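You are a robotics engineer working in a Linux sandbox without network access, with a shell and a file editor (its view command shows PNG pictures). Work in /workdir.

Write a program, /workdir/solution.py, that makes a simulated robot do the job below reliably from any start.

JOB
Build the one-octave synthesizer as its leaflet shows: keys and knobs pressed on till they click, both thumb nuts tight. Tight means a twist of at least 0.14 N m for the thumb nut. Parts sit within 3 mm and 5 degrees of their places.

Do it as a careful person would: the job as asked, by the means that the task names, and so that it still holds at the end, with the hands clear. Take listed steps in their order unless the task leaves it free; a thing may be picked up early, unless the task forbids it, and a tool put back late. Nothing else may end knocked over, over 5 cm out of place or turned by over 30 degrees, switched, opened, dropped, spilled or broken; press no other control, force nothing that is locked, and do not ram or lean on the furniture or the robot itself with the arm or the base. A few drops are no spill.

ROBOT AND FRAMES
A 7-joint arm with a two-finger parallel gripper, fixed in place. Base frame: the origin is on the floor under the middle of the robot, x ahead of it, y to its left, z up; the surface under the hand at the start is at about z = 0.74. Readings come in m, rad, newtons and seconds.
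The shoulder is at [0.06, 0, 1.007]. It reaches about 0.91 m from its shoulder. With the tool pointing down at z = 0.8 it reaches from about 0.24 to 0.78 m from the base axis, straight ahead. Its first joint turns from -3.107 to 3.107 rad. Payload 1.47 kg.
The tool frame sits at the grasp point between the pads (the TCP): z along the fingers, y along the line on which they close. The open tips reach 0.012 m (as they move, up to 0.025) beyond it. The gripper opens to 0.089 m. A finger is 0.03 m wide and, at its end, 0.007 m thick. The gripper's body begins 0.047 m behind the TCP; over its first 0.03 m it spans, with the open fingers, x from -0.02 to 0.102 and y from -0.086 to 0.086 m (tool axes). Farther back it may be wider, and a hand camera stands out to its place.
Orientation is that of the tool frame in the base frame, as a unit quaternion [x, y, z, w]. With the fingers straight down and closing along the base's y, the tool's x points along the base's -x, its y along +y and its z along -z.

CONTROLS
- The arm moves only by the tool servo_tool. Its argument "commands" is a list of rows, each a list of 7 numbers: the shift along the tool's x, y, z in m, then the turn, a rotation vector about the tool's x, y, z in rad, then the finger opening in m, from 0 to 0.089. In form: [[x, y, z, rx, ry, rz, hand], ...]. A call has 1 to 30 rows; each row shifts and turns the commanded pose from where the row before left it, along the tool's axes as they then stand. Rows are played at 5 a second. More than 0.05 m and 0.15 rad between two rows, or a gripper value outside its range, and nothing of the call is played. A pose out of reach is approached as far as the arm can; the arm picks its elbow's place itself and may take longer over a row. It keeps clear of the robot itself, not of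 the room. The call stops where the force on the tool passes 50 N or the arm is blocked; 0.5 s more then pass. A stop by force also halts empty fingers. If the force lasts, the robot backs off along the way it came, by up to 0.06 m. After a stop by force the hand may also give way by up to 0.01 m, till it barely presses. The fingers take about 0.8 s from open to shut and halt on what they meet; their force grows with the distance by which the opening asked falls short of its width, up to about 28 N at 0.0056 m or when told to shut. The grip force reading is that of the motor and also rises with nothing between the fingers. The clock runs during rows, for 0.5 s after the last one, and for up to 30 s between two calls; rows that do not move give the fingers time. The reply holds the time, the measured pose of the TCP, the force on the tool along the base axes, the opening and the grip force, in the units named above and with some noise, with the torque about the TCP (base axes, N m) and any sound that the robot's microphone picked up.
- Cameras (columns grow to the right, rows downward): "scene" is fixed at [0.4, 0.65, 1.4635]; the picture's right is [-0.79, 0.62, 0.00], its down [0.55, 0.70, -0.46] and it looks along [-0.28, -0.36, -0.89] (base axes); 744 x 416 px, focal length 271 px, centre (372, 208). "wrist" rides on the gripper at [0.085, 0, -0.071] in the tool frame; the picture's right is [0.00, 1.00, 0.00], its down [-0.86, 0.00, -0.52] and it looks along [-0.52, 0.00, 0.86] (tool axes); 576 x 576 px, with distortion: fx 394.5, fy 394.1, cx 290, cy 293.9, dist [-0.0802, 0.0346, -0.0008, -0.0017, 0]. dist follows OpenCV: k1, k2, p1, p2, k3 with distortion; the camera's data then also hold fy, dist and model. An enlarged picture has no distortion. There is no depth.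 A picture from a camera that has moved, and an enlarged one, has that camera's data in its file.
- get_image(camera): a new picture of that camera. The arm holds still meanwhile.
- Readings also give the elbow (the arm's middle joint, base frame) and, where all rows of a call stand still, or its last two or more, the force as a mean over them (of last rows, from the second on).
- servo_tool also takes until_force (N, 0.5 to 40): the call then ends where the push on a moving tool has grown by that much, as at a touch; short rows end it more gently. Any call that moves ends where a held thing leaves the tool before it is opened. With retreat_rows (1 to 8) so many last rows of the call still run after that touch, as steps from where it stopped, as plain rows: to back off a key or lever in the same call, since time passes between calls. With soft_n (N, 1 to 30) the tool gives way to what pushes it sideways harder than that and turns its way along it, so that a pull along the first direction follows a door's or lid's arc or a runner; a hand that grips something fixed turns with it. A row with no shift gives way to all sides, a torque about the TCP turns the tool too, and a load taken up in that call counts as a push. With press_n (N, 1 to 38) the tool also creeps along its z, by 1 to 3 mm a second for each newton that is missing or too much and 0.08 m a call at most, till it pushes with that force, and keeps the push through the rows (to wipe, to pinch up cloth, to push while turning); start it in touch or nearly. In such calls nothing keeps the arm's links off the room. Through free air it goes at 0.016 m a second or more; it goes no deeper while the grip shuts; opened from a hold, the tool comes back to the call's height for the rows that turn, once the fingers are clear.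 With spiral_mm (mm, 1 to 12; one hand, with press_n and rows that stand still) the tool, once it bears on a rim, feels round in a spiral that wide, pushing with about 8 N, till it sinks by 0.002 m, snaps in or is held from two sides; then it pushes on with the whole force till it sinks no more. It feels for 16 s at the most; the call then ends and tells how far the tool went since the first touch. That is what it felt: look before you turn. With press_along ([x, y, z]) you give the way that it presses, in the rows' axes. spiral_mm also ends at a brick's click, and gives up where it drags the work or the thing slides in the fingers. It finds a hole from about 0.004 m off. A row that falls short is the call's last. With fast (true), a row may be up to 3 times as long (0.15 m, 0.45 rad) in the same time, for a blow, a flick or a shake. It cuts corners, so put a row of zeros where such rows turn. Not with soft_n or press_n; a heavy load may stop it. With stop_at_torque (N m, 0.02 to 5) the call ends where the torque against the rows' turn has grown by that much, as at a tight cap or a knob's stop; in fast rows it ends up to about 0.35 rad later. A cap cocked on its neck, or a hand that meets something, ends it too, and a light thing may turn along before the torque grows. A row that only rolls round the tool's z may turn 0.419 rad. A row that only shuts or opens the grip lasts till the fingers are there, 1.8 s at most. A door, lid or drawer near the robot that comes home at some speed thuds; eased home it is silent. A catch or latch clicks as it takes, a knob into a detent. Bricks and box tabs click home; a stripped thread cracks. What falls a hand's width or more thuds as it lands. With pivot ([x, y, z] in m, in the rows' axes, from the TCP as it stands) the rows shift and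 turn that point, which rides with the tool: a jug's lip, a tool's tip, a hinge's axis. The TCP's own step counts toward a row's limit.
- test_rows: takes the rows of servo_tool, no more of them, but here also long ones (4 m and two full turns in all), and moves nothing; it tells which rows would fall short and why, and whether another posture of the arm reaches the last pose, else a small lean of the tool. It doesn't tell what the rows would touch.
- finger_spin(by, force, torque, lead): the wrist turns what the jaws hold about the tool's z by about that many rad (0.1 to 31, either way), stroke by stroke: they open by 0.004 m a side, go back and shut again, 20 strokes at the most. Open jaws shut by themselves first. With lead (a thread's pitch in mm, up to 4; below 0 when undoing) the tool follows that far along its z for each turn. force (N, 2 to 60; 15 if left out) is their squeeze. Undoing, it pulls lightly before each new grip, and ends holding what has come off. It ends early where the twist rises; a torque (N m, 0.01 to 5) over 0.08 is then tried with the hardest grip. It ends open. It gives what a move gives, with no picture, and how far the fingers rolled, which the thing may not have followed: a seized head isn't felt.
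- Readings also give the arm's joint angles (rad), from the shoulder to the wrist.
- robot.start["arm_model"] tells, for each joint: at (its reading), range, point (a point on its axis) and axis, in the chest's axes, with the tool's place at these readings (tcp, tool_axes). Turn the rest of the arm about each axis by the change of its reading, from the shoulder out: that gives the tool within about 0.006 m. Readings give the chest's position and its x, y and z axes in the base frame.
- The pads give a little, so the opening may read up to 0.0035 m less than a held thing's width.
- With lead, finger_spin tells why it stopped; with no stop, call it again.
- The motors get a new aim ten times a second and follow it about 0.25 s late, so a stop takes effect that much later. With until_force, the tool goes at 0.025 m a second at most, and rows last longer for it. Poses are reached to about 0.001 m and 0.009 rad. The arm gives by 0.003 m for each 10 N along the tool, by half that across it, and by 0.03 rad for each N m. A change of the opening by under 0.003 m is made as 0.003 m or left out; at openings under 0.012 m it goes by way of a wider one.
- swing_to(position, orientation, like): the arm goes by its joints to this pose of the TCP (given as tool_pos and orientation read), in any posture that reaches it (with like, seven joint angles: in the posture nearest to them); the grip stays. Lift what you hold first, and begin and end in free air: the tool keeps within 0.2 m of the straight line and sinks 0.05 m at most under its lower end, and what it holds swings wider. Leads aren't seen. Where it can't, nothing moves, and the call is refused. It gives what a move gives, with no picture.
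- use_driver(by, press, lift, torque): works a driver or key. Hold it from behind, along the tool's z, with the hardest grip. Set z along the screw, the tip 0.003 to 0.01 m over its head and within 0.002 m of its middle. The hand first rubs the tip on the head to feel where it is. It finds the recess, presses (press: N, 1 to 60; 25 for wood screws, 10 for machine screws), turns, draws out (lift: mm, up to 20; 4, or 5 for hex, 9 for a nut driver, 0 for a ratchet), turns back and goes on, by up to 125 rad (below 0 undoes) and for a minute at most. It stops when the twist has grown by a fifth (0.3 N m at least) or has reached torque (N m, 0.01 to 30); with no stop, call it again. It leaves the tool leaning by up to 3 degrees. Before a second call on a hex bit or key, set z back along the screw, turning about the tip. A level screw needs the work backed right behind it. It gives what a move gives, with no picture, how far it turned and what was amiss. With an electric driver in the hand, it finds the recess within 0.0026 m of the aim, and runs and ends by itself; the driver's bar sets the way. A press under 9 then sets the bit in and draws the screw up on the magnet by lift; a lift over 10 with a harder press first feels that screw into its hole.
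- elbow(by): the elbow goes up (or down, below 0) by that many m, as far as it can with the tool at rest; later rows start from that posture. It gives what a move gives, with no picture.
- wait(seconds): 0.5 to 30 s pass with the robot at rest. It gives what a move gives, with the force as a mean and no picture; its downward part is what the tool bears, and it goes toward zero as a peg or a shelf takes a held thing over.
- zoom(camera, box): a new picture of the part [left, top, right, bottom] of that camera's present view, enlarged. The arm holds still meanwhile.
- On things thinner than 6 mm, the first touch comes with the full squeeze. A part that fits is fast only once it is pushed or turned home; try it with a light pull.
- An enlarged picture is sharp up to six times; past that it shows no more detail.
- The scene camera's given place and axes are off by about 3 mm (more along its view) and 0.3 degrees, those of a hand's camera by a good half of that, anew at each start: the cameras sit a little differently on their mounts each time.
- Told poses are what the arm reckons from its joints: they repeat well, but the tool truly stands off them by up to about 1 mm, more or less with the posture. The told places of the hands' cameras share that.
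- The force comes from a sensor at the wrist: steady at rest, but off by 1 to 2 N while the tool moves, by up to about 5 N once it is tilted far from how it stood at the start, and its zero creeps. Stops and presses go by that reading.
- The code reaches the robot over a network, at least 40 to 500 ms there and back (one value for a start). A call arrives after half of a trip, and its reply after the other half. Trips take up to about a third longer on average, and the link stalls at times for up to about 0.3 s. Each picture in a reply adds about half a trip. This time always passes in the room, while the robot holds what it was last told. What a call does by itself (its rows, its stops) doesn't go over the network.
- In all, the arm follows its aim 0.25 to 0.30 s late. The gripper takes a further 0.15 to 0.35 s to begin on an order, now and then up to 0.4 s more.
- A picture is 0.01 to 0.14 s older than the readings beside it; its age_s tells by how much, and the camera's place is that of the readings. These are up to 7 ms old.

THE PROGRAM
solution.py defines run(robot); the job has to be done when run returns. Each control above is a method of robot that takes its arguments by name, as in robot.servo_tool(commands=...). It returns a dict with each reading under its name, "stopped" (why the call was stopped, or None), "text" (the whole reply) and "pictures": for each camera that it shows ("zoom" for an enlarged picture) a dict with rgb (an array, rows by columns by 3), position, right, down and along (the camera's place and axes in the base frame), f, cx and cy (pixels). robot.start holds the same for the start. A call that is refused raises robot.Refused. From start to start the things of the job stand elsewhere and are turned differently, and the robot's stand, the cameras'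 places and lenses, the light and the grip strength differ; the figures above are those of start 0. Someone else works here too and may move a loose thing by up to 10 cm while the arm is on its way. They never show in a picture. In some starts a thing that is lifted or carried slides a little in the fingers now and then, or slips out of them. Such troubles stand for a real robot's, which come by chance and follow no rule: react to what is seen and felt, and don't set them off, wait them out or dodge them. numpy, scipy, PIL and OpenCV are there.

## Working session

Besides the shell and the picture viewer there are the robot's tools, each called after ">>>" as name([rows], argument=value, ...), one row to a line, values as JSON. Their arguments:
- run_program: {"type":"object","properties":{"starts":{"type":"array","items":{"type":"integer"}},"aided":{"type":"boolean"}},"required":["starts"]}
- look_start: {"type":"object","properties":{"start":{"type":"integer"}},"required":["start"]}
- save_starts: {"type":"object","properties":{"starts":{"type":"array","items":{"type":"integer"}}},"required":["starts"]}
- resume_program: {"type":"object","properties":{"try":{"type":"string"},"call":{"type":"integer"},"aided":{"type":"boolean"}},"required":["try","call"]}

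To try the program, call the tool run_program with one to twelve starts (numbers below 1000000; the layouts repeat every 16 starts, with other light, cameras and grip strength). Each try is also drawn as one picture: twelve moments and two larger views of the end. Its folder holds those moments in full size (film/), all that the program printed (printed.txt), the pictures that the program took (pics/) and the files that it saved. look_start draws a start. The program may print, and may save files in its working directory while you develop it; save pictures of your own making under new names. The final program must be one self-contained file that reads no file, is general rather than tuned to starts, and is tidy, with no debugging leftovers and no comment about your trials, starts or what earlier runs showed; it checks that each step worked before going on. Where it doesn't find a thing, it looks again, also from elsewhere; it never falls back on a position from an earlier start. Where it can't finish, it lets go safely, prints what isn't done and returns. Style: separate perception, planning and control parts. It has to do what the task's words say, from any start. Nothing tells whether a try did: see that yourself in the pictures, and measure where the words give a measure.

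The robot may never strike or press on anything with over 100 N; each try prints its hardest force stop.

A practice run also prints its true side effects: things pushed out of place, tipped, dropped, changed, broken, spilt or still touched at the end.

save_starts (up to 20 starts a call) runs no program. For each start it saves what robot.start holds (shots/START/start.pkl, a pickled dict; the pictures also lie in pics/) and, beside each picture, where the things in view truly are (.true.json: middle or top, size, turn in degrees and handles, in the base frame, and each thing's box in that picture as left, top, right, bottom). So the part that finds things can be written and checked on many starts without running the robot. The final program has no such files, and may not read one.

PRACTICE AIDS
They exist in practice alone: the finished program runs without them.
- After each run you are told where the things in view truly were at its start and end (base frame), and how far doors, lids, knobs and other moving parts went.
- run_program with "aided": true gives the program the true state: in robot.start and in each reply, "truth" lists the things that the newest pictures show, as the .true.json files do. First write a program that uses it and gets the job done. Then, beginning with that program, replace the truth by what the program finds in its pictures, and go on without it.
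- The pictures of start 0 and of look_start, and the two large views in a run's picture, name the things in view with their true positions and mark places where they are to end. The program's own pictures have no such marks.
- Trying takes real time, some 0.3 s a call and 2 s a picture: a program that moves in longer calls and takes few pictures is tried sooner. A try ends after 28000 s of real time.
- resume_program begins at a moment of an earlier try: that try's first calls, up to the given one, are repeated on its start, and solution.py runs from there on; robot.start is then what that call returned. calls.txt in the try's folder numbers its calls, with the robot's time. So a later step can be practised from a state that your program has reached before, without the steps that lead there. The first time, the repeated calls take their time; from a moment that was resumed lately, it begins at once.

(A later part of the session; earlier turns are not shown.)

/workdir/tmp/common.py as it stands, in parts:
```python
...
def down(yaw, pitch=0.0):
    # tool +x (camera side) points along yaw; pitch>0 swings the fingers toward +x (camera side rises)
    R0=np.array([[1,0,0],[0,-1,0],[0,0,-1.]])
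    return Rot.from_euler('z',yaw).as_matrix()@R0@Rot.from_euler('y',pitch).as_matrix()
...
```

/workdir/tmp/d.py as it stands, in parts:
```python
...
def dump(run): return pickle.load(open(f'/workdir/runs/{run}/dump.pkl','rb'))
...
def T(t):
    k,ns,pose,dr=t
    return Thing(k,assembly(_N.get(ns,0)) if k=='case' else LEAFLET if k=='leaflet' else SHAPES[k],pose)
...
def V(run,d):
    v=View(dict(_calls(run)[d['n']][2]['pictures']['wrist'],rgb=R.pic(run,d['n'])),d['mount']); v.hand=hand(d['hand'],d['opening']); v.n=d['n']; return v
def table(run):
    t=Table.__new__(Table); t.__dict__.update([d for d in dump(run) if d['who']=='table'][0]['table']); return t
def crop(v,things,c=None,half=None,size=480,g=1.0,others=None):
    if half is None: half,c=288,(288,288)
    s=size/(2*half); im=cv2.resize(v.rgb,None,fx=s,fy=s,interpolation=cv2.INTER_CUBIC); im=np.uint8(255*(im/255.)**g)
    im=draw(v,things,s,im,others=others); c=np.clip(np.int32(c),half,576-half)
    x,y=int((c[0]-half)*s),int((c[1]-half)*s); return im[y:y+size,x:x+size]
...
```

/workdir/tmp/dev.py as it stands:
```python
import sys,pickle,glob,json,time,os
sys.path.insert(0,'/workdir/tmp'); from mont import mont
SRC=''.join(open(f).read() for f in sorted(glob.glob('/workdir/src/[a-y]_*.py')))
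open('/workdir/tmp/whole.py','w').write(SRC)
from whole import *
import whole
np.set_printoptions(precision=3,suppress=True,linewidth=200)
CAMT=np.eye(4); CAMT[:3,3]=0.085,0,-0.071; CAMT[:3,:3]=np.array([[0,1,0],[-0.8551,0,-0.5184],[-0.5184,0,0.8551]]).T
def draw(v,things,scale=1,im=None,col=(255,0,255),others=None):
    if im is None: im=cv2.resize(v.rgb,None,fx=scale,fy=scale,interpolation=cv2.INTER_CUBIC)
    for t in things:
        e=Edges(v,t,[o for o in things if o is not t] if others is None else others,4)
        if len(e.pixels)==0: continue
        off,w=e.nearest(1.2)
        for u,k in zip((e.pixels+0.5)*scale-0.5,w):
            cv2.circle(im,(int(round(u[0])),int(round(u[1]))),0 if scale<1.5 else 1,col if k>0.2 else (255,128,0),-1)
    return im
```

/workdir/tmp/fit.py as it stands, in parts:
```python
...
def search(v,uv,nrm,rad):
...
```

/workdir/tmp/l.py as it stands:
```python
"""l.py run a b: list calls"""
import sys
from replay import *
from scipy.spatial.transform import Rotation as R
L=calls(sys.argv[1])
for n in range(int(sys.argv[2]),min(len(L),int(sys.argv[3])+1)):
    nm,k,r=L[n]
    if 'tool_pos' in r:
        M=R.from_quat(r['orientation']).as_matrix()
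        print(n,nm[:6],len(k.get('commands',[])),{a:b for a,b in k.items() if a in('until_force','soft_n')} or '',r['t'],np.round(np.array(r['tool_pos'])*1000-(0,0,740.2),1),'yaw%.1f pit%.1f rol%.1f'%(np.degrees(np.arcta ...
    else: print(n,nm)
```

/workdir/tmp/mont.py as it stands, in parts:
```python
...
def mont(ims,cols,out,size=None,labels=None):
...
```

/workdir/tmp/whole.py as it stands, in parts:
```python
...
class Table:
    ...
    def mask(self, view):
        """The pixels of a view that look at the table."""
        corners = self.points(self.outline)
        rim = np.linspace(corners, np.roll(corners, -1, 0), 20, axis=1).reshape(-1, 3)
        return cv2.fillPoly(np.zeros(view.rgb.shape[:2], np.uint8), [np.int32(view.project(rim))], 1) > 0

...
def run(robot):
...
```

>>> run_program(starts=[35,36,37,38,39,41,42,43,44,45,46,47], aided=true)

```text
start 35: the program ran to its end; ended at 1887 s after 1052 calls; force stops 0; side effects: none; picture: runs/019_start35/film.png
truly, at the start (base frame, m): knob panel middle [0.58, 0.166, 0.746], turned -49.0 degrees; black piano key middle [0.262, 0.3, 0.746], turned 31.0 degrees; black piano key middle [0.569, 0.037, 0.746], turned 114.0 degrees; black piano key middle [0.809, 0.278, 0.746], turned -123.0 degrees; black piano key middle [0.703, 0.194, 0.746], turned -131.0 degrees; black piano key middle [0.708, 0.027, 0.746], turned -43.0 degrees; white cf piano key middle [0.336, 0.591, 0.749], turned -46.0 degrees; white dga piano key middle [0.135, 0.569, 0.749], turned -109.0 degrees; white eb piano key middle [0.221, 0.705, 0.749], turned -45.0 degrees; white cf piano key middle [0.055, 0.494, 0.749], turned -132.0 degrees; white dga piano key middle [0.292, 0.713, 0.749], turned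 -39.0 degrees; white dga piano key middle [0.373, 0.542, 0.749], turned -48.0 degrees; white eb piano key middle [0.301, 0.638, 0.749], turned -39.0 degrees; white end piano key middle [0.166, 0.427, 0.749], turned 153.0 degrees; thumb nut middle [0.407, 0.177, 0.747], turned -36.0 degrees; thumb nut middle [0.338, 0.223, 0.747], turned 161.0 degrees
truly, at the end (base frame, m): knob panel middle [0.461, 0.403, 0.781], turned -46.0 degrees; black piano key middle [0.379, 0.422, 0.77], turned -45.0 degrees; black piano key middle [0.429, 0.372, 0.77], turned -45.0 degrees; black piano key middle [0.446, 0.355, 0.77], turned -45.0 degrees; black piano key middle [0.396, 0.405, 0.77], turned -46.0 degrees; black piano key middle [0.462, 0.339, 0.77], turned -46.0 degrees; white cf piano key middle [0.356, 0.415, 0.765], turned -45.0 degrees; white dga piano key middle [0.422, 0.348, 0.765], turned -45.0 degrees; white eb piano key middle [0.455, 0.315, 0.765], turned -45.0 degrees; white cf piano key middle [0.405, 0.365, 0.765], turned -45.0 degrees; white dga piano key middle [0.439, 0.332, 0.765], turned -45.0 degrees; white dga piano key middle [0.372, 0.398, 0.765], turned -45.0 degrees; white eb piano key middle [0.389, 0.382, 0.765], turned -45.0 degrees; white end piano key middle [0.472, 0.298, 0.765], turned -45.0 degrees; thumb nut middle [0.54, 0.332, 0.794], turned -47.0 degrees; thumb nut middle [0.39, 0.483, 0.794], turned 145.0 degrees
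right thumb nut: the right thumb nut doesn't get tight | Not done: right thumb nut, red knob, yellow knob, green knob, blue knob | cpu 98.205506098

start 36: the program ran to its end; ended at 1124 s after 966 calls; force stops 0; side effects: none; picture: runs/019_start36/film.png
truly, at the start (base frame, m): knob panel middle [0.471, -0.444, 0.746], turned -92.0 degrees; black piano key middle [0.38, -0.525, 0.746], turned -108.0 degrees; black piano key middle [0.346, -0.383, 0.746], turned -162.0 degrees; black piano key middle [0.348, -0.297, 0.746], turned 102.0 degrees; black piano key middle [0.399, -0.438, 0.746], turned 176.0 degrees; black piano key middle [0.562, -0.531, 0.746], turned -30.0 degrees; white cf piano key middle [0.264, 0.007, 0.749], turned -176.0 degrees; white dga piano key middle [0.384, 0.269, 0.749], turned 66.0 degrees; white eb piano key middle [0.36, 0.009, 0.749], turned -87.0 degrees; white cf piano key middle [0.401, 0.104, 0.749], turned -92.0 degrees; white dga piano key middle [0.564, 0.157, 0.749], turned 10.0 degrees; white dga piano key middle [0.55, 0.033, 0.749], turned -98.0 degrees; white eb piano key middle [0.516, 0.266, 0.749], turned -105.0 degrees; white end piano key middle [0.443, 0.18, 0.749], turned 119.0 degrees; thumb nut middle [0.34, -0.217, 0.747], turned 142.0 degrees; thumb nut middle [0.296, -0.384, 0.747], turned 132.0 degrees
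truly, at the end (base frame, m): knob panel middle [0.471, -0.444, 0.746], turned -92.0 degrees; black piano key middle [0.466, -0.163, 0.77], turned -90.0 degrees; black piano key middle [0.466, -0.093, 0.77], turned -90.0 degrees; black piano key middle [0.466, -0.069, 0.77], turned -90.0 degrees; black piano key middle [0.466, -0.14, 0.77], turned -90.0 degrees; black piano key middle [0.466, -0.187, 0.77], turned -91.0 degrees; white cf piano key middle [0.445, -0.058, 0.765], turned -90.0 degrees; white dga piano key middle [0.384, 0.269, 0.749], turned 66.0 degrees; white eb piano key middle [0.445, -0.105, 0.765], turned -90.0 degrees; white cf piano key middle [0.401, 0.104, 0.749], turned -92.0 degrees; white dga piano key middle [0.564, 0.157, 0.749], turned 10.0 degrees; white dga piano key middle [0.445, -0.081, 0.765], turned -90.0 degrees; white eb piano key middle [0.516, 0.266, 0.749], turned -105.0 degrees; white end piano key middle [0.443, 0.18, 0.749], turned 119.0 degrees; thumb nut middle [0.34, -0.217, 0.747], turned 142.0 degrees; thumb nut middle [0.296, -0.384, 0.747], turned 132.0 degrees
Not done: white key 4 (F), white key 5 (G), white key 6 (A), white key 7 (B), white key 8 (C), panel, left thu | cpu 122.669208055

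start 37: the program ran to its end; ended at 313 s after 177 calls; force stops 0; side effects: none; picture: runs/019_start37/film.png
truly, at the start (base frame, m): knob panel middle [0.639, 0.132, 0.746], turned -48.0 degrees; black piano key middle [0.746, 0.147, 0.746], turned 3.0 degrees; black piano key middle [0.629, 0.013, 0.746], turned -71.0 degrees; black piano key middle [0.698, -0.044, 0.746], turned -34.0 degrees; black piano key middle [0.669, 0.31, 0.746], turned 168.0 degrees; black piano key middle [0.768, 0.262, 0.746], turned -19.0 degrees; white cf piano key middle [0.208, 0.663, 0.749], turned -47.0 degrees; white dga piano key middle [0.183, 0.445, 0.749], turned -41.0 degrees; white eb piano key middle [0.325, 0.279, 0.749], turned 43.0 degrees; white cf piano key middle [0.092, 0.519, 0.749], turned -81.0 degrees; white dga piano key middle [0.358, 0.642, 0.749], turned 28.0 degrees; white dga piano key middle [0.399, 0.503, 0.749], turned -44.0 degrees; white eb piano key middle [0.32, 0.531, 0.749], turned -63.0 degrees; white end piano key middle [0.282, 0.377, 0.749], turned -46.0 degrees; thumb nut middle [0.573, 0.389, 0.747], turned 14.0 degrees; thumb nut middle [0.27, 0.43, 0.747], turned 82.0 degrees
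truly, at the end (base frame, m): knob panel middle [0.639, 0.132, 0.746], turned -48.0 degrees; black piano key middle [0.746, 0.147, 0.746], turned 3.0 degrees; black piano key middle [0.629, 0.013, 0.746], turned -71.0 degrees; black piano key middle [0.698, -0.044, 0.746], turned -34.0 degrees; black piano key middle [0.669, 0.31, 0.746], turned 168.0 degrees; black piano key middle [0.768, 0.262, 0.746], turned -19.0 degrees; white cf piano key middle [0.208, 0.663, 0.749], turned -47.0 degrees; white dga piano key middle [0.183, 0.445, 0.749], turned -41.0 degrees; white eb piano key middle [0.325, 0.279, 0.749], turned 43.0 degrees; white cf piano key middle [0.092, 0.519, 0.749], turned -81.0 degrees; white dga piano key middle [0.399, 0.503, 0.749], turned -44.0 degrees; white eb piano key middle [0.32, 0.531, 0.749], turned -63.0 degrees; white end piano key middle [0.282, 0.377, 0.749], turned -46.0 degrees; thumb nut middle [0.573, 0.389, 0.747], turned 14.0 degrees; thumb nut middle [0.27, 0.43, 0.747], turned 82.0 degrees; red knob middle [0.573, -0.037, 0.749], turned 84.0 degrees
 was seen | black key 1: the black key isn't where it was seen | black key 1: the black key isn't where it was seen | black key 1: the black key isn't where it was seen | Not done: black key 1, black key 2, black key 3, black key 4, black key 5, white key 1 (C), white key 2 (D), w | cpu 70.710644338

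start 38: the program ran to its end; ended at 1657 s after 902 calls; force stops 0; side effects: none; picture: runs/019_start38/film.png
truly, at the start (base frame, m): knob panel middle [0.432, -0.351, 0.746], turned -99.0 degrees; black piano key middle [0.311, -0.136, 0.746], turned -43.0 degrees; black piano key middle [0.31, -0.317, 0.746], turned 58.0 degrees; black piano key middle [0.436, -0.573, 0.746], turned -50.0 degrees; black piano key middle [0.321, -0.423, 0.746], turned 30.0 degrees; black piano key middle [0.561, -0.412, 0.746], turned 152.0 degrees; white cf piano key middle [0.546, 0.129, 0.749], turned 95.0 degrees; white dga piano key middle [0.466, 0.281, 0.749], turned -98.0 degrees; white eb piano key middle [0.408, 0.145, 0.749], turned -161.0 degrees; white cf piano key middle [0.323, 0.242, 0.749], turned 178.0 degrees; white dga piano key middle [0.697, 0.269, 0.749], turned -166.0 degrees; white dga piano key middle [0.582, -0.016, 0.749], turned 0.0 degrees; white eb piano key middle [0.532, 0.185, 0.749], turned -86.0 degrees; white end piano key middle [0.3, 0.052, 0.749], turned -171.0 degrees; thumb nut middle [0.332, 0.152, 0.747], turned -27.0 degrees; thumb nut middle [0.61, -0.243, 0.747], turned -48.0 degrees
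truly, at the end (base frame, m): knob panel middle [0.511, -0.09, 0.781], turned -90.0 degrees; black piano key middle [0.466, -0.019, 0.77], turned -90.0 degrees; black piano key middle [0.466, -0.043, 0.77], turned -90.0 degrees; black piano key middle [0.466, -0.137, 0.77], turned -90.0 degrees; black piano key middle [0.466, -0.09, 0.77], turned -90.0 degrees; black piano key middle [0.466, -0.113, 0.77], turned -90.0 degrees; white cf piano key middle [0.445, -0.078, 0.765], turned -90.0 degrees; white dga piano key middle [0.445, -0.102, 0.765], turned -90.0 degrees; white eb piano key middle [0.445, -0.149, 0.765], turned -90.0 degrees; white cf piano key middle [0.445, -0.008, 0.765], turned -90.0 degrees; white dga piano key middle [0.445, -0.125, 0.765], turned -90.0 degrees; white dga piano key middle [0.445, -0.031, 0.765], turned -90.0 degrees; white eb piano key middle [0.445, -0.055, 0.765], turned -90.0 degrees; white end piano key middle [0.445, -0.172, 0.765], turned -90.0 degrees; thumb nut middle [0.517, -0.197, 0.794], turned -82.0 degrees; thumb nut middle [0.517, 0.016, 0.794], turned -24.0 degrees
black key 4: no free way there | black key 5: no free way there | white key 3 (E): the EB key isn't where it was seen | white key 4 (F): the fingers didn't close on the CF key | The synthesizer is built. | cpu 64.49019234

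start 39: the program ran to its end; ended at 1346 s after 1049 calls; force stops 0; side effects: none; picture: runs/019_start39/film.png
truly, at the start (base frame, m): knob panel middle [0.708, 0.168, 0.746], turned -52.0 degrees; black piano key middle [0.663, 0.057, 0.746], turned -144.0 degrees; black piano key middle [0.755, -0.036, 0.746], turned 139.0 degrees; black piano key middle [0.585, 0.173, 0.746], turned 58.0 degrees; black piano key middle [0.612, -0.011, 0.746], turned -117.0 degrees; black piano key middle [0.884, 0.124, 0.746], turned 71.0 degrees; white cf piano key middle [0.125, 0.565, 0.749], turned 125.0 degrees; white dga piano key middle [0.145, 0.447, 0.749], turned -144.0 degrees; white eb piano key middle [0.235, 0.692, 0.749], turned 117.0 degrees; white cf piano key middle [0.208, 0.539, 0.749], turned -48.0 degrees; white dga piano key middle [0.374, 0.727, 0.749], turned -32.0 degrees; white dga piano key middle [0.503, 0.556, 0.749], turned -143.0 degrees; white eb piano key middle [0.346, 0.562, 0.749], turned -86.0 degrees; white end piano key middle [0.248, 0.483, 0.749], turned -24.0 degrees; thumb nut middle [0.377, 0.302, 0.747], turned 177.0 degrees; thumb nut middle [0.606, 0.463, 0.747], turned -178.0 degrees
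truly, at the end (base frame, m): knob panel middle [0.708, 0.168, 0.746], turned -52.0 degrees; black piano key middle [0.466, 0.405, 0.77], turned -45.0 degrees; black piano key middle [0.516, 0.355, 0.77], turned -46.0 degrees; black piano key middle [0.45, 0.422, 0.77], turned -46.0 degrees; black piano key middle [0.5, 0.372, 0.77], turned -45.0 degrees; black piano key middle [0.533, 0.339, 0.77], turned -45.0 degrees; white cf piano key middle [0.476, 0.365, 0.765], turned -45.0 degrees; white dga piano key middle [0.443, 0.398, 0.765], turned -45.0 degrees; white eb piano key middle [0.235, 0.692, 0.749], turned 117.0 degrees; white cf piano key middle [0.426, 0.415, 0.765], turned -45.0 degrees; white dga piano key middle [0.31, 0.487, 0.75], turned 54.0 degrees; white dga piano key middle [0.493, 0.35, 0.778], turned 135.0 degrees; white eb piano key middle [0.459, 0.382, 0.765], turned -45.0 degrees; white end piano key middle [0.247, 0.483, 0.749], turned -25.0 degrees; thumb nut middle [0.377, 0.302, 0.747], turned 177.0 degrees; thumb nut middle [0.606, 0.463, 0.747], turned -178.0 degrees
o on | white key 5 (G): the white key 5 (G) doesn't go on | white key 5 (G): the white key 5 (G) doesn't go on | white key 5 (G): the DGA key slipped out of the fingers | Not done: white key 5 (G), white key 6 (A), white key 7 (B), white key 8 (C), panel, left thumb nut, right thu | cpu 83.894193472

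start 41: the program ran to its end; ended at 299 s after 180 calls; force stops 0; side effects: none; picture: runs/019_start41/film.png
truly, at the start (base frame, m): knob panel middle [0.638, 0.093, 0.746], turned -44.0 degrees; black piano key middle [0.422, 0.079, 0.746], turned -129.0 degrees; black piano key middle [0.532, -0.013, 0.746], turned -88.0 degrees; black piano key middle [0.808, 0.266, 0.746], turned 93.0 degrees; black piano key middle [0.736, 0.197, 0.746], turned -55.0 degrees; black piano key middle [0.613, -0.075, 0.746], turned 59.0 degrees; white cf piano key middle [0.284, 0.474, 0.749], turned -43.0 degrees; white dga piano key middle [0.284, 0.182, 0.749], turned -130.0 degrees; white eb piano key middle [0.199, 0.305, 0.749], turned 75.0 degrees; white cf piano key middle [0.146, 0.443, 0.749], turned -39.0 degrees; white dga piano key middle [0.24, 0.615, 0.749], turned 112.0 degrees; white dga piano key middle [0.338, 0.44, 0.749], turned 127.0 degrees; white eb piano key middle [0.278, 0.542, 0.749], turned -46.0 degrees; white end piano key middle [0.095, 0.518, 0.749], turned -5.0 degrees; thumb nut middle [0.322, 0.241, 0.747], turned -95.0 degrees; thumb nut middle [0.408, 0.032, 0.747], turned -28.0 degrees
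truly, at the end (base frame, m): knob panel middle [0.638, 0.093, 0.746], turned -44.0 degrees; black piano key middle [0.422, 0.079, 0.746], turned -129.0 degrees; black piano key middle [0.532, -0.013, 0.746], turned -88.0 degrees; black piano key middle [0.808, 0.266, 0.746], turned 93.0 degrees; black piano key middle [0.736, 0.197, 0.746], turned -55.0 degrees; black piano key middle [0.613, -0.075, 0.746], turned 59.0 degrees; white cf piano key middle [0.284, 0.474, 0.749], turned -43.0 degrees; white dga piano key middle [0.284, 0.182, 0.749], turned -130.0 degrees; white eb piano key middle [0.199, 0.305, 0.749], turned 75.0 degrees; white cf piano key middle [0.146, 0.443, 0.749], turned -39.0 degrees; white dga piano key middle [0.24, 0.615, 0.749], turned 112.0 degrees; white dga piano key middle [0.338, 0.44, 0.749], turned 127.0 degrees; white eb piano key middle [0.278, 0.542, 0.749], turned -46.0 degrees; white end piano key middle [0.095, 0.518, 0.749], turned -5.0 degrees; thumb nut middle [0.322, 0.241, 0.747], turned -95.0 degrees; thumb nut middle [0.408, 0.032, 0.747], turned -28.0 degrees
t was seen | black key 1: the black key isn't where it was seen | black key 1: the black key isn't where it was seen | black key 1: the black key isn't where it was seen | Not done: black key 1, black key 2, black key 3, black key 4, black key 5, white key 1 (C), white key 2 (D), w | cpu 72.66422506

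start 42: the program ran to its end; ended at 1812 s after 961 calls; force stops 0; side effects: none; picture: runs/019_start42/film.png
truly, at the start (base frame, m): knob panel middle [0.659, 0.104, 0.746], turned 68.0 degrees; black piano key middle [0.471, 0.432, 0.746], turned 83.0 degrees; black piano key middle [0.691, -0.031, 0.746], turned 138.0 degrees; black piano key middle [0.791, -0.017, 0.746], turned 158.0 degrees; black piano key middle [0.736, -0.113, 0.746], turned 134.0 degrees; black piano key middle [0.555, -0.089, 0.746], turned 63.0 degrees; white cf piano key middle [0.357, 0.419, 0.749], turned -42.0 degrees; white dga piano key middle [0.253, 0.416, 0.749], turned -36.0 degrees; white eb piano key middle [0.241, 0.273, 0.749], turned 63.0 degrees; white cf piano key middle [0.287, 0.661, 0.749], turned -45.0 degrees; white dga piano key middle [0.406, 0.649, 0.749], turned -27.0 degrees; white dga piano key middle [0.227, 0.545, 0.749], turned 3.0 degrees; white eb piano key middle [0.142, 0.458, 0.749], turned -10.0 degrees; white end piano key middle [0.404, 0.524, 0.749], turned -135.0 degrees; thumb nut middle [0.337, 0.19, 0.747], turned -58.0 degrees; thumb nut middle [0.5, 0.006, 0.747], turned -88.0 degrees
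truly, at the end (base frame, m): knob panel middle [0.497, 0.297, 0.781], turned -45.0 degrees; black piano key middle [0.497, 0.232, 0.77], turned -45.0 degrees; black piano key middle [0.431, 0.299, 0.77], turned -45.0 degrees; black piano key middle [0.464, 0.266, 0.77], turned -45.0 degrees; black piano key middle [0.481, 0.249, 0.77], turned -45.0 degrees; black piano key middle [0.415, 0.316, 0.77], turned -45.0 degrees; white cf piano key middle [0.391, 0.309, 0.765], turned -45.0 degrees; white dga piano key middle [0.407, 0.292, 0.765], turned -45.0 degrees; white eb piano key middle [0.424, 0.275, 0.765], turned -45.0 degrees; white cf piano key middle [0.441, 0.259, 0.765], turned -45.0 degrees; white dga piano key middle [0.474, 0.225, 0.765], turned -45.0 degrees; white dga piano key middle [0.457, 0.242, 0.765], turned -45.0 degrees; white eb piano key middle [0.49, 0.209, 0.765], turned -45.0 degrees; white end piano key middle [0.507, 0.192, 0.765], turned -45.0 degrees; thumb nut middle [0.425, 0.377, 0.794], turned -63.0 degrees; thumb nut middle [0.575, 0.226, 0.794], turned -76.0 degrees
left thumb nut: the left thumb nut doesn't go on | The synthesizer is built. | cpu 66.356481145

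start 43: the program ran to its end; ended at 387 s after 225 calls; force stops 0; side effects: none; picture: runs/019_start43/film.png
truly, at the start (base frame, m): knob panel middle [0.634, 0.075, 0.746], turned 131.0 degrees; black piano key middle [0.407, 0.104, 0.746], turned 159.0 degrees; black piano key middle [0.508, 0.111, 0.746], turned -126.0 degrees; black piano key middle [0.605, 0.21, 0.746], turned 75.0 degrees; black piano key middle [0.821, 0.125, 0.746], turned 105.0 degrees; black piano key middle [0.692, 0.13, 0.746], turned -142.0 degrees; white cf piano key middle [0.307, 0.483, 0.749], turned -41.0 degrees; white dga piano key middle [0.19, 0.439, 0.749], turned -47.0 degrees; white eb piano key middle [0.289, 0.221, 0.749], turned -163.0 degrees; white cf piano key middle [0.111, 0.476, 0.749], turned 105.0 degrees; white dga piano key middle [0.219, 0.643, 0.749], turned 90.0 degrees; white dga piano key middle [0.351, 0.452, 0.749], turned -37.0 degrees; white eb piano key middle [0.287, 0.564, 0.749], turned 164.0 degrees; white end piano key middle [0.193, 0.381, 0.749], turned -45.0 degrees; thumb nut middle [0.105, 0.359, 0.747], turned 75.0 degrees; thumb nut middle [0.279, 0.393, 0.747], turned 120.0 degrees
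truly, at the end (base frame, m): knob panel middle [0.634, 0.075, 0.746], turned 131.0 degrees; black piano key middle [0.379, 0.351, 0.77], turned -45.0 degrees; black piano key middle [0.508, 0.111, 0.746], turned -126.0 degrees; black piano key middle [0.605, 0.21, 0.746], turned 75.0 degrees; black piano key middle [0.821, 0.125, 0.746], turned 105.0 degrees; black piano key middle [0.692, 0.13, 0.746], turned -142.0 degrees; white cf piano key middle [0.307, 0.483, 0.749], turned -41.0 degrees; white dga piano key middle [0.19, 0.439, 0.749], turned -47.0 degrees; white eb piano key middle [0.289, 0.221, 0.749], turned -163.0 degrees; white cf piano key middle [0.111, 0.476, 0.749], turned 105.0 degrees; white dga piano key middle [0.219, 0.643, 0.749], turned 90.0 degrees; white dga piano key middle [0.351, 0.452, 0.749], turned -37.0 degrees; white eb piano key middle [0.287, 0.564, 0.749], turned 164.0 degrees; white end piano key middle [0.193, 0.381, 0.749], turned -45.0 degrees; thumb nut middle [0.105, 0.359, 0.747], turned 75.0 degrees; thumb nut middle [0.279, 0.393, 0.747], turned 120.0 degrees
 was seen | black key 2: the black key isn't where it was seen | black key 2: the black key isn't where it was seen | black key 2: the black key isn't where it was seen | Not done: black key 2, black key 3, black key 4, black key 5, white key 1 (C), white key 2 (D), white key 3 (E | cpu 85.728395808

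start 44: the program ran to its end; ended at 1625 s after 930 calls; force stops 0; side effects: none; picture: runs/019_start44/film.png
truly, at the start (base frame, m): knob panel middle [0.489, -0.28, 0.746], turned -99.0 degrees; black piano key middle [0.3, -0.135, 0.754], turned -89.0 degrees; black piano key middle [0.313, -0.054, 0.746], turned 136.0 degrees; black piano key middle [0.364, -0.352, 0.746], turned -96.0 degrees; black piano key middle [0.688, -0.303, 0.746], turned -78.0 degrees; black piano key middle [0.312, -0.455, 0.746], turned -168.0 degrees; white cf piano key middle [0.376, 0.335, 0.749], turned -177.0 degrees; white dga piano key middle [0.306, 0.108, 0.749], turned 20.0 degrees; white eb piano key middle [0.356, 0.227, 0.749], turned -111.0 degrees; white cf piano key middle [0.499, 0.317, 0.749], turned -55.0 degrees; white dga piano key middle [0.47, 0.413, 0.749], turned -118.0 degrees; white dga piano key middle [0.497, 0.192, 0.749], turned -79.0 degrees; white eb piano key middle [0.683, 0.351, 0.749], turned 0.0 degrees; white end piano key middle [0.273, 0.344, 0.749], turned 2.0 degrees; thumb nut middle [0.355, -0.27, 0.747], turned 164.0 degrees; thumb nut middle [0.59, -0.14, 0.747], turned -14.0 degrees
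truly, at the end (base frame, m): knob panel middle [0.511, 0.01, 0.781], turned -90.0 degrees; black piano key middle [0.466, 0.08, 0.77], turned -90.0 degrees; black piano key middle [0.466, -0.014, 0.77], turned -90.0 degrees; black piano key middle [0.466, 0.057, 0.77], turned -90.0 degrees; black piano key middle [0.466, -0.037, 0.77], turned -90.0 degrees; black piano key middle [0.466, 0.01, 0.77], turned -90.0 degrees; white cf piano key middle [0.444, 0.022, 0.765], turned -90.0 degrees; white dga piano key middle [0.444, 0.069, 0.765], turned -90.0 degrees; white eb piano key middle [0.444, 0.045, 0.765], turned -90.0 degrees; white cf piano key middle [0.444, 0.092, 0.765], turned -90.0 degrees; white dga piano key middle [0.444, -0.025, 0.765], turned -90.0 degrees; white dga piano key middle [0.444, -0.002, 0.765], turned -90.0 degrees; white eb piano key middle [0.444, -0.049, 0.765], turned -90.0 degrees; white end piano key middle [0.444, -0.072, 0.765], turned -90.0 degrees; thumb nut middle [0.517, -0.096, 0.794], turned 157.0 degrees; thumb nut middle [0.516, 0.117, 0.794], turned -27.0 degrees
The synthesizer is built. | cpu 61.667524833

start 45: the program ran to its end; ended at 3031 s after 2114 calls; force stops 0; side effects: none; picture: runs/019_start45/film.png
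truly, at the start (base frame, m): knob panel middle [0.772, 0.148, 0.746], turned -145.0 degrees; black piano key middle [0.552, 0.259, 0.746], turned -35.0 degrees; black piano key middle [0.375, 0.207, 0.746], turned -61.0 degrees; black piano key middle [0.655, 0.328, 0.746], turned 55.0 degrees; black piano key middle [0.257, 0.32, 0.746], turned -60.0 degrees; black piano key middle [0.63, 0.225, 0.746], turned 173.0 degrees; white cf piano key middle [0.045, 0.496, 0.749], turned 47.0 degrees; white dga piano key middle [0.127, 0.537, 0.749], turned -45.0 degrees; white eb piano key middle [0.103, 0.659, 0.749], turned 143.0 degrees; white cf piano key middle [0.107, 0.575, 0.749], turned -44.0 degrees; white dga piano key middle [0.2, 0.676, 0.749], turned -38.0 degrees; white dga piano key middle [0.343, 0.585, 0.749], turned 132.0 degrees; white eb piano key middle [0.268, 0.676, 0.749], turned -46.0 degrees; white end piano key middle [0.212, 0.546, 0.749], turned -39.0 degrees; thumb nut middle [0.182, 0.409, 0.747], turned 23.0 degrees; thumb nut middle [0.539, 0.326, 0.747], turned 111.0 degrees
truly, at the end (base frame, m): knob panel middle [0.426, 0.439, 0.781], turned -45.0 degrees; black piano key middle [0.394, 0.407, 0.77], turned -45.0 degrees; black piano key middle [0.361, 0.441, 0.77], turned -45.0 degrees; black piano key middle [0.427, 0.374, 0.77], turned -45.0 degrees; black piano key middle [0.344, 0.457, 0.77], turned -45.0 degrees; black piano key middle [0.41, 0.391, 0.77], turned -45.0 degrees; white cf piano key middle [0.37, 0.4, 0.765], turned -45.0 degrees; white dga piano key middle [0.387, 0.384, 0.765], turned -46.0 degrees; white eb piano key middle [0.42, 0.35, 0.765], turned -45.0 degrees; white cf piano key middle [0.32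, 0.45, 0.765], turned -45.0 degrees; white dga piano key middle [0.403, 0.367, 0.765], turned -45.0 degrees; white dga piano key middle [0.337, 0.434, 0.765], turned -45.0 degrees; white eb piano key middle [0.354, 0.417, 0.765], turned -45.0 degrees; white end piano key middle [0.436, 0.334, 0.765], turned -45.0 degrees; thumb nut middle [0.505, 0.367, 0.794], turned -25.0 degrees; thumb nut middle [0.355, 0.519, 0.794], turned 157.0 degrees
left thumb nut: the left thumb nut doesn't go on | left thumb nut: the left thumb nut doesn't go on | red knob: the red knob doesn't go on | red knob: the red knob doesn't go on | The synthesizer is built. | cpu 93.286868721

start 46: the program ran to its end; ended at 286 s after 186 calls; force stops 0; side effects: none; picture: runs/019_start46/film.png
truly, at the start (base frame, m): knob panel middle [0.46, -0.365, 0.746], turned -90.0 degrees; black piano key middle [0.302, -0.245, 0.746], turned 152.0 degrees; black piano key middle [0.376, -0.377, 0.746], turned -127.0 degrees; black piano key middle [0.301, -0.434, 0.746], turned 6.0 degrees; black piano key middle [0.59, -0.396, 0.746], turned -104.0 degrees; black piano key middle [0.452, -0.525, 0.746], turned -52.0 degrees; white cf piano key middle [0.523, 0.104, 0.749], turned 13.0 degrees; white dga piano key middle [0.429, 0.126, 0.749], turned -29.0 degrees; white eb piano key middle [0.32, -0.081, 0.749], turned 24.0 degrees; white cf piano key middle [0.335, 0.247, 0.749], turned -90.0 degrees; white dga piano key middle [0.435, 0.314, 0.749], turned -111.0 degrees; white dga piano key middle [0.6, 0.031, 0.749], turned 3.0 degrees; white eb piano key middle [0.502, 0.222, 0.749], turned -103.0 degrees; white end piano key middle [0.314, 0.159, 0.749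], turned 151.0 degrees; thumb nut middle [0.532, -0.281, 0.747], turned -65.0 degrees; thumb nut middle [0.604, -0.093, 0.747], turned -131.0 degrees
truly, at the end (base frame, m): knob panel middle [0.46, -0.365, 0.746], turned -90.0 degrees; black piano key middle [0.302, -0.245, 0.746], turned 152.0 degrees; black piano key middle [0.376, -0.377, 0.746], turned -127.0 degrees; black piano key middle [0.301, -0.434, 0.746], turned 6.0 degrees; black piano key middle [0.59, -0.396, 0.746], turned -104.0 degrees; black piano key middle [0.452, -0.525, 0.746], turned -52.0 degrees; white cf piano key middle [0.523, 0.104, 0.749], turned 13.0 degrees; white dga piano key middle [0.429, 0.126, 0.749], turned -29.0 degrees; white eb piano key middle [0.32, -0.081, 0.749], turned 24.0 degrees; white cf piano key middle [0.335, 0.247, 0.749], turned -90.0 degrees; white dga piano key middle [0.6, 0.031, 0.749], turned 3.0 degrees; white eb piano key middle [0.502, 0.222, 0.749], turned -103.0 degrees; white end piano key middle [0.314, 0.159, 0.749], turned 151.0 degrees; thumb nut middle [0.532, -0.281, 0.747], turned -65.0 degrees; thumb nut middle [0.604, -0.093, 0.747], turned -131.0 degrees; red knob middle [0.684, -0.461, 0.749], turned -10.0 degrees
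 was seen | black key 1: the black key isn't where it was seen | black key 1: the black key isn't where it was seen | black key 1: the black key isn't where it was seen | Not done: black key 1, black key 2, black key 3, black key 4, black key 5, white key 1 (C), white key 2 (D), w | cpu 85.866708977

start 47: the program ran to its end; ended at 1586 s after 836 calls; force stops 0; side effects: none; picture: runs/019_start47/film.png
truly, at the start (base frame, m): knob panel middle [0.583, 0.208, 0.746], turned -45.0 degrees; black piano key middle [0.586, 0.306, 0.746], turned 38.0 degrees; black piano key middle [0.532, 0.128, 0.746], turned 37.0 degrees; black piano key middle [0.472, 0.089, 0.746], turned 26.0 degrees; black piano key middle [0.785, 0.122, 0.746], turned -105.0 degrees; black piano key middle [0.597, 0.026, 0.746], turned 29.0 degrees; white cf piano key middle [0.041, 0.612, 0.749], turned 130.0 degrees; white dga piano key middle [0.148, 0.739, 0.749], turned 142.0 degrees; white eb piano key middle [0.195, 0.383, 0.749], turned 15.0 degrees; white cf piano key middle [0.079, 0.577, 0.749], turned -38.0 degrees; white dga piano key middle [0.291, 0.529, 0.749], turned 121.0 degrees; white dga piano key middle [0.371, 0.601, 0.749], turned -146.0 degrees; white eb piano key middle [0.249, 0.67, 0.749], turned -75.0 degrees; white end piano key middle [0.141, 0.506, 0.749], turned 6.0 degrees; thumb nut middle [0.428, 0.16, 0.747], turned -87.0 degrees; thumb nut middle [0.445, 0.224, 0.747], turned 94.0 degrees
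truly, at the end (base frame, m): knob panel middle [0.426, 0.438, 0.781], turned -45.0 degrees; black piano key middle [0.427, 0.374, 0.77], turned -45.0 degrees; black piano key middle [0.344, 0.457, 0.77], turned -46.0 degrees; black piano key middle [0.361, 0.441, 0.77], turned -45.0 degrees; black piano key middle [0.41, 0.391, 0.77], turned -46.0 degrees; black piano key middle [0.394, 0.407, 0.77], turned -46.0 degrees; white cf piano key middle [0.37, 0.4, 0.765], turned -45.0 degrees; white dga piano key middle [0.403, 0.367, 0.765], turned -46.0 degrees; white eb piano key middle [0.354, 0.417, 0.765], turned -45.0 degrees; white cf piano key middle [0.32, 0.45, 0.765], turned -45.0 degrees; white dga piano key middle [0.387, 0.384, 0.765], turned -45.0 degrees; white dga piano key middle [0.337, 0.434, 0.765], turned -45.0 degrees; white eb piano key middle [0.42, 0.35, 0.765], turned -45.0 degrees; white end piano key middle [0.436, 0.334, 0.765], turned -45.0 degrees; thumb nut middle [0.505, 0.367, 0.794], turned -108.0 degrees; thumb nut middle [0.355, 0.519, 0.794], turned 75.0 degrees
The synthesizer is built. | cpu 57.169612888
```

```bash
cd /workdir
for s in 37 41 43 46; do echo == $s; grep -B2 -m2 "isn't where" runs/019_start$s/out.txt | cut -c1-120; done; python3 - <<'E'
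import subprocess,re
a=[]
for s in (37,41,43,46):
    L=open(f'/workdir/runs/019_start{s}/out.txt').read().split('\n'); i=[k for k,l in enumerate(L) if "isn't where" in l][0]
    a.append(f"019_start{s}:{re.search(r'#(\d+)',L[i-1])[1]}:inspect")
subprocess.run(['python3','tmp/d.py','375','130',*a])
E
```

```text
== 37
  pick #65 <black key [629.3  14.1 746.2] up[ 1. -0.  0.] y-166.4> <w71.5 o88 c1.00 k0>
    fit #69 inspect black key s0.95 mm[-0.5 -0.2  0. ] deg[ 0.  -0.   0.3]
black key 1: the black key isn't where it was seen
--
  pick #73 <black key [629.2  12.4 746.2] up[1. 0. 0.] y-166.9> <w71.5 o88 c1.00 k0>
    fit #77 inspect black key s0.95 mm[-0.5  1.7  0. ] deg[ 0.  -0.   0.9]
black key 1: the black key isn't where it was seen
== 41
  pick #68 <black key [420.6  77.  746.2] up[1. 0. 0.] y135.6> <w71.5 o88 c1.00 k0>
    fit #72 inspect black key s0.96 mm[1.9 2.3 0. ] deg[0.  0.  0.3]
black key 1: the black key isn't where it was seen
--
  pick #76 <black key [421.1  78.2 746.2] up[ 1. -0. -0.] y135.9> <w71.5 o87 c1.00 k0>
    fit #80 inspect black key s0.97 mm[ 1.2  1.3 -0. ] deg[-0.   0.   0.2]
black key 1: the black key isn't where it was seen
== 43
  pick #113 <black key [508.6 110.6 746.2] up[1. 0. 0.] y138.9> <w71.5 o88 c1.00 k0>
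    fit #117 inspect black key s0.97 mm[1.4 2.5 0. ] deg[-0.   0.  -0.5]
black key 2: the black key isn't where it was seen
--
  pick #121 <black key [509.3 111.8 746.2] up[ 1. -0.  0.] y139.8> <w71.5 o88 c1.00 k0>
    fit #125 inspect black key s0.95 mm[0.9 1.2 0. ] deg[-0.   0.  -1.1]
black key 2: the black key isn't where it was seen
== 46
  pick #72 <black key [ 375.5 -375.8  746.2] up[1. 0. 0.] y138.9> <w71.5 o88 c1.00 k0>
    fit #76 inspect black key s0.98 mm[ 1.3 -0.3  0. ] deg[ 0.  0. -1.]
black key 1: the black key isn't where it was seen
--
  pick #80 <black key [ 375.2 -377.   746.2] up[ 1. -0. -0.] y137.4> <w71.5 o88 c1.00 k0>
    fit #84 inspect black key s0.97 mm[ 1.6  0.6 -0. ] deg[ 0.  -0.   0.4]
black key 1: the black key isn't where it was seen
```

View /workdir/tmp/m.png

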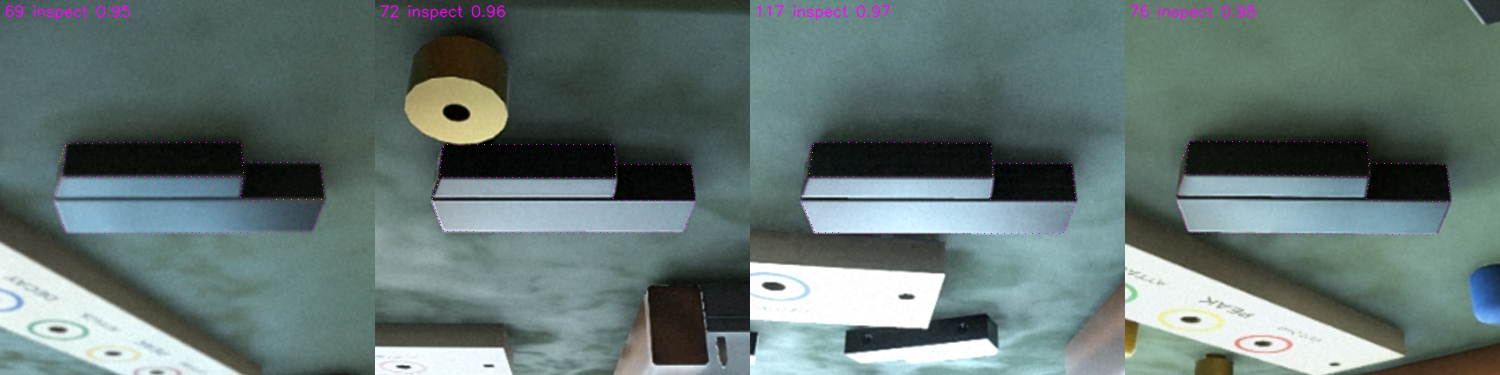

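```bash
cd /workdir; sed -n '/white key 4 (F) $/,$p' runs/019_start39/out.txt | grep -v "see_case\|see_held\|servo_tool" | cut -c1-130 | sed -n '3,16p'; echo == 36;  sed -n '/press_home.*white key 3/,$p' runs/019_start36/out.txt | cut -c1-130 | head -9; grep -m1 stock\  runs/019_start36/out.txt; grep "  stock" runs/019_start*/out.txt -m1 | cut -c15-; echo == 35; sed -n '/lower_into_place.*right thumb/,$p' runs/019_start35/out.txt | grep -v "see_case" | cut -c1-150 | head -16; echo == 38;  grep -B3 "isn't where\|didn't close" runs/019_start38/out.txt | cut -c1-130
```

```text
    fit #451 inspect DGA key s0.99 mm[-0.2  0.5  0. ] deg[ 0.   0.  -0.1]
    fit #456 gripped DGA key s0.92 mm[-0.2  0.   0. ] deg[ 0.   0.  -0.1]
  put_down #457 
  pick #464 <DGA key [394.3 557.6 749.2] up[0. 0. 1.] y-90.0> <w22.5 o38 c0.00 k0>
    fit #468 inspect DGA key s0.95 mm[-0.2 -0.2  0. ] deg[0. 0. 0.]
    fit #473 gripped DGA key s0.95 mm[0.3 0.3 0. ] deg[ 0.  0. -0.]
  lower_into_place #474 white key 5 (G)
      #476 swing_to t658.6 z116.5 F[0.4, -0.9, 0.1] w0.0 the held thing left the tool; the commanded p 
white key 5 (G): the DGA key slipped out of the fingers
  recover #477  
  take_stock #481 
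    stock 11 of 11
  pick #481 <DGA key [368.1 469.4 749.2] up[0. 0. 1.] y-87.6> <w22.5 o39 c0.00 k0>
    fit #485 inspect DGA key s0.68 mm[3.7 0.6 0. ] deg[0.  0.  3.4]
== 36
  press_home #466 white key 3 (E) 
      #470 servo_tool t627.5 z57.9 F[-0.2, 0.0, 0.8] w0.0 stopped in row 9: the force on the tool chang snap
  survey #472  
  take_stock #500 
    stock 7 of 12
  survey #500  
      REFUSED swing_to it found no way there; nothing moved
      REFUSED swing_to it found no way there; nothing moved
      REFUSED swing_to it found no way there; nothing moved
  take_stock #69 
35/out.txt:    stock 20 of 20
36/out.txt:    stock 15 of 20
37/out.txt:    stock 20 of 20
38/out.txt:    stock 20 of 20
39/out.txt:    stock 20 of 20
41/out.txt:    stock 20 of 20
42/out.txt:    stock 20 of 20
43/out.txt:    stock 20 of 20
44/out.txt:    stock 20 of 20
45/out.txt:    stock 20 of 20
46/out.txt:    stock 20 of 20
47/out.txt:    stock 20 of 20
== 35
  lower_into_place #656 right thumb nut
    fit #660 see_held thumb nut s0.78 mm[ 0. -0. -0.] deg[-0. -0.  0.]
    fit #660 see_held thumb nut s0.91 mm[-0.6  0.   0.4] deg[ 0. -3.  0.]
    fit #663 see_held thumb nut s0.88 mm[ 0. -0.  0.] deg[-0.  0.  0.]
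    fit #663 see_held thumb nut s0.88 mm[-0.2 -0.   0.2] deg[ 0.  -0.1  0. ]
      #665 servo_tool t1208.2 z87.1 F[-0.3, 0.1, 0.3] w0.0205 stopped in row 9: the force on the tool chang 
      #667 servo_tool t1211.4 z87.3 F[0.3, 0.3, 0.3] w0.0201 stopped in row 4: the force on the tool chang 
      #669 servo_tool t1214.7 z87.2 F[0.2, 0.2, 0.3] w0.0201 stopped in row 4: the force on the tool chang 
    fit #672 see_held thumb nut s0.84 mm[ 0.  0. -0.] deg[-0.  0.  0.]
    fit #672 see_held thumb nut s0.94 mm[-0.1  0.1  0.1] deg[ 0.  -2.3 -0. ]
    DEV at thumb nut [0.7 1.2 9.3] [ 0.2 -0.  60. ] under 56.3
    fit #676 see_held thumb nut s0.84 mm[ 0.  0. -0.] deg[-0.  0.  0.]
    fit #676 see_held thumb nut s0.91 mm[ 0.1  0.  -0.2] deg[ 0.  -2.9 -0. ]
      #678 servo_tool t1226.8 z86.3 F[0.0, 0.1, -0.1] w0.0201 stopped in row 9: the force on the tool chang 
    fit #682 see_held thumb nut s0.81 mm[0. 0. 0.] deg[-0.  0.  0.]
    fit #682 see_held thumb nut s1.00 mm[-0.   0.1 -0.1] deg[ 0.  -2.8 -0. ]
== 38
      #420 servo_tool t658.4 z58.2 F[0.8, 0.4, 1.0] w0.0 stopped in row 9: the force on the tool chang snap
  pick #422 <EB key [407.9 145.3 749.2] up[0. 0. 1.] y-71.0> <w22.5 o39 c0.00 k0>
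    fit #426 inspect EB key s0.20 mm[3.5 2.6 0. ] deg[ 0.   0.  -1.5]
white key 3 (E): the EB key isn't where it was seen
--
  pick #461 <CF key [552.7 129.6 749.2] up[0. 0. 1.] y-175.4> <w16.0 o32 c2.00 k0>
    fit #466 inspect CF key s0.78 mm[-3.1  0.1  0. ] deg[ 0.  0. -0.]
    fit #472 gripped CF key s0.36 mm[ 0.1 -2.2  0. ] deg[ 0.   0.  -0.3]
white key 4 (F): the fingers didn't close on the CF key
```

```bash
cd /workdir; cat > tmp/s.py <<'E'
"""s.py size run:n[:k] ... : views of a take_stock with the resulting loose things"""
from d import *
size=int(sys.argv[1]); ims=[]; labs=[]
for a in sys.argv[2:]:
    run,n,*k=a.split(':'); d=[d for d in dump(run) if d['who']=='stock' and d['n']==int(n)][0]; tb=table(run)
    for i in ([int(x) for x in k] or range(len(d['views']))):
        v=V(run,d['views'][i]); im=crop(v,[T(t) for t in d['loose']+d['fixtures'][:1]],size=size).copy()
        cs,_=cv2.findContours(cv2.resize(np.uint8(tb.mask(v)),(size,size)),0,1); cv2.drawContours(im,cs,-1,(255,255,0),1)
        ims.append(im); labs.append(str(v.n))
mont(ims,min(len(ims),1500//size),'tmp/m.png',None,labs)
E
python3 tmp/s.py 300 019_start36:69; cp tmp/m.png tmp/m2.png; python3 tmp/d.py 375 200 019_start39:485:inspect 019_start38:426:inspect 019_start38:466:inspect 019_start38:472:gripped; sed -n '/#682 see_held/,$p' runs/019_start35/out.txt | cut -c1-150 | sed -n 3,9p; cd tmp; python3 l.py 019_start35 683 690 200
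```

```text
    DEV at thumb nut [-0.2 -0.5  4.4] [-2.3  1.3 60. ] under 51.7
  tighten #682 right thumb nut
      #687 finger_spin t1385.9 z77.3 F[0.5, 0.1, -0.3] w0.0312 it turns too hard, or the strokes slip, at ab 
right thumb nut: the right thumb nut doesn't get tight
  recover #689  
  take_stock #693 
    stock 4 of 5
683 servo_ 1  1233.6 [539.9 331.8  82.1] yaw44.5 pit3.2 rol-0.0 [0.2, 0.2, -0.2] 0.0304   
684 servo_ 3  1235.0 [540.4 331.5  82.2] yaw44.4 pit0.1 rol-0.1 [0.3, 0.0, 0.0] 0.0304   
685 finger 0  1298.3 [540.7 332.3  79.1] yaw203.7 pit-0.2 rol-0.6 [0.6, 0.0, -0.1] 0.0312   
686 finger 0  1359.0 [539.9 331.8  77.6] yaw213.2 pit0.1 rol-0.1 [0.3, 0.0, 0.0] 0.0312   
687 finger 0  1385.9 [540.4 332.2  77.3] yaw240.3 pit-0.1 rol0.1 [0.5, 0.1, -0.3] 0.0312 it turns too hard, or the strokes slip, at about 0.19 N m  
688 servo_ 1  1387.3 [540.4 332.2  77.3] yaw240.3 pit-0.1 rol0.1 [0.4, 0.2, -0.4] 0.0365   
689 servo_ 3  1388.8 [540.5 332.2 117.5] yaw240.3 pit-0.2 rol0.0 [0.7, -0.2, -0.2] 0.0365   
690 servo_ 1  1390.6 [540.5 332.2 117.4] yaw240.3 pit-0.1 rol0.1 [0.7, -0.3, -0.1] 0.0889   
```

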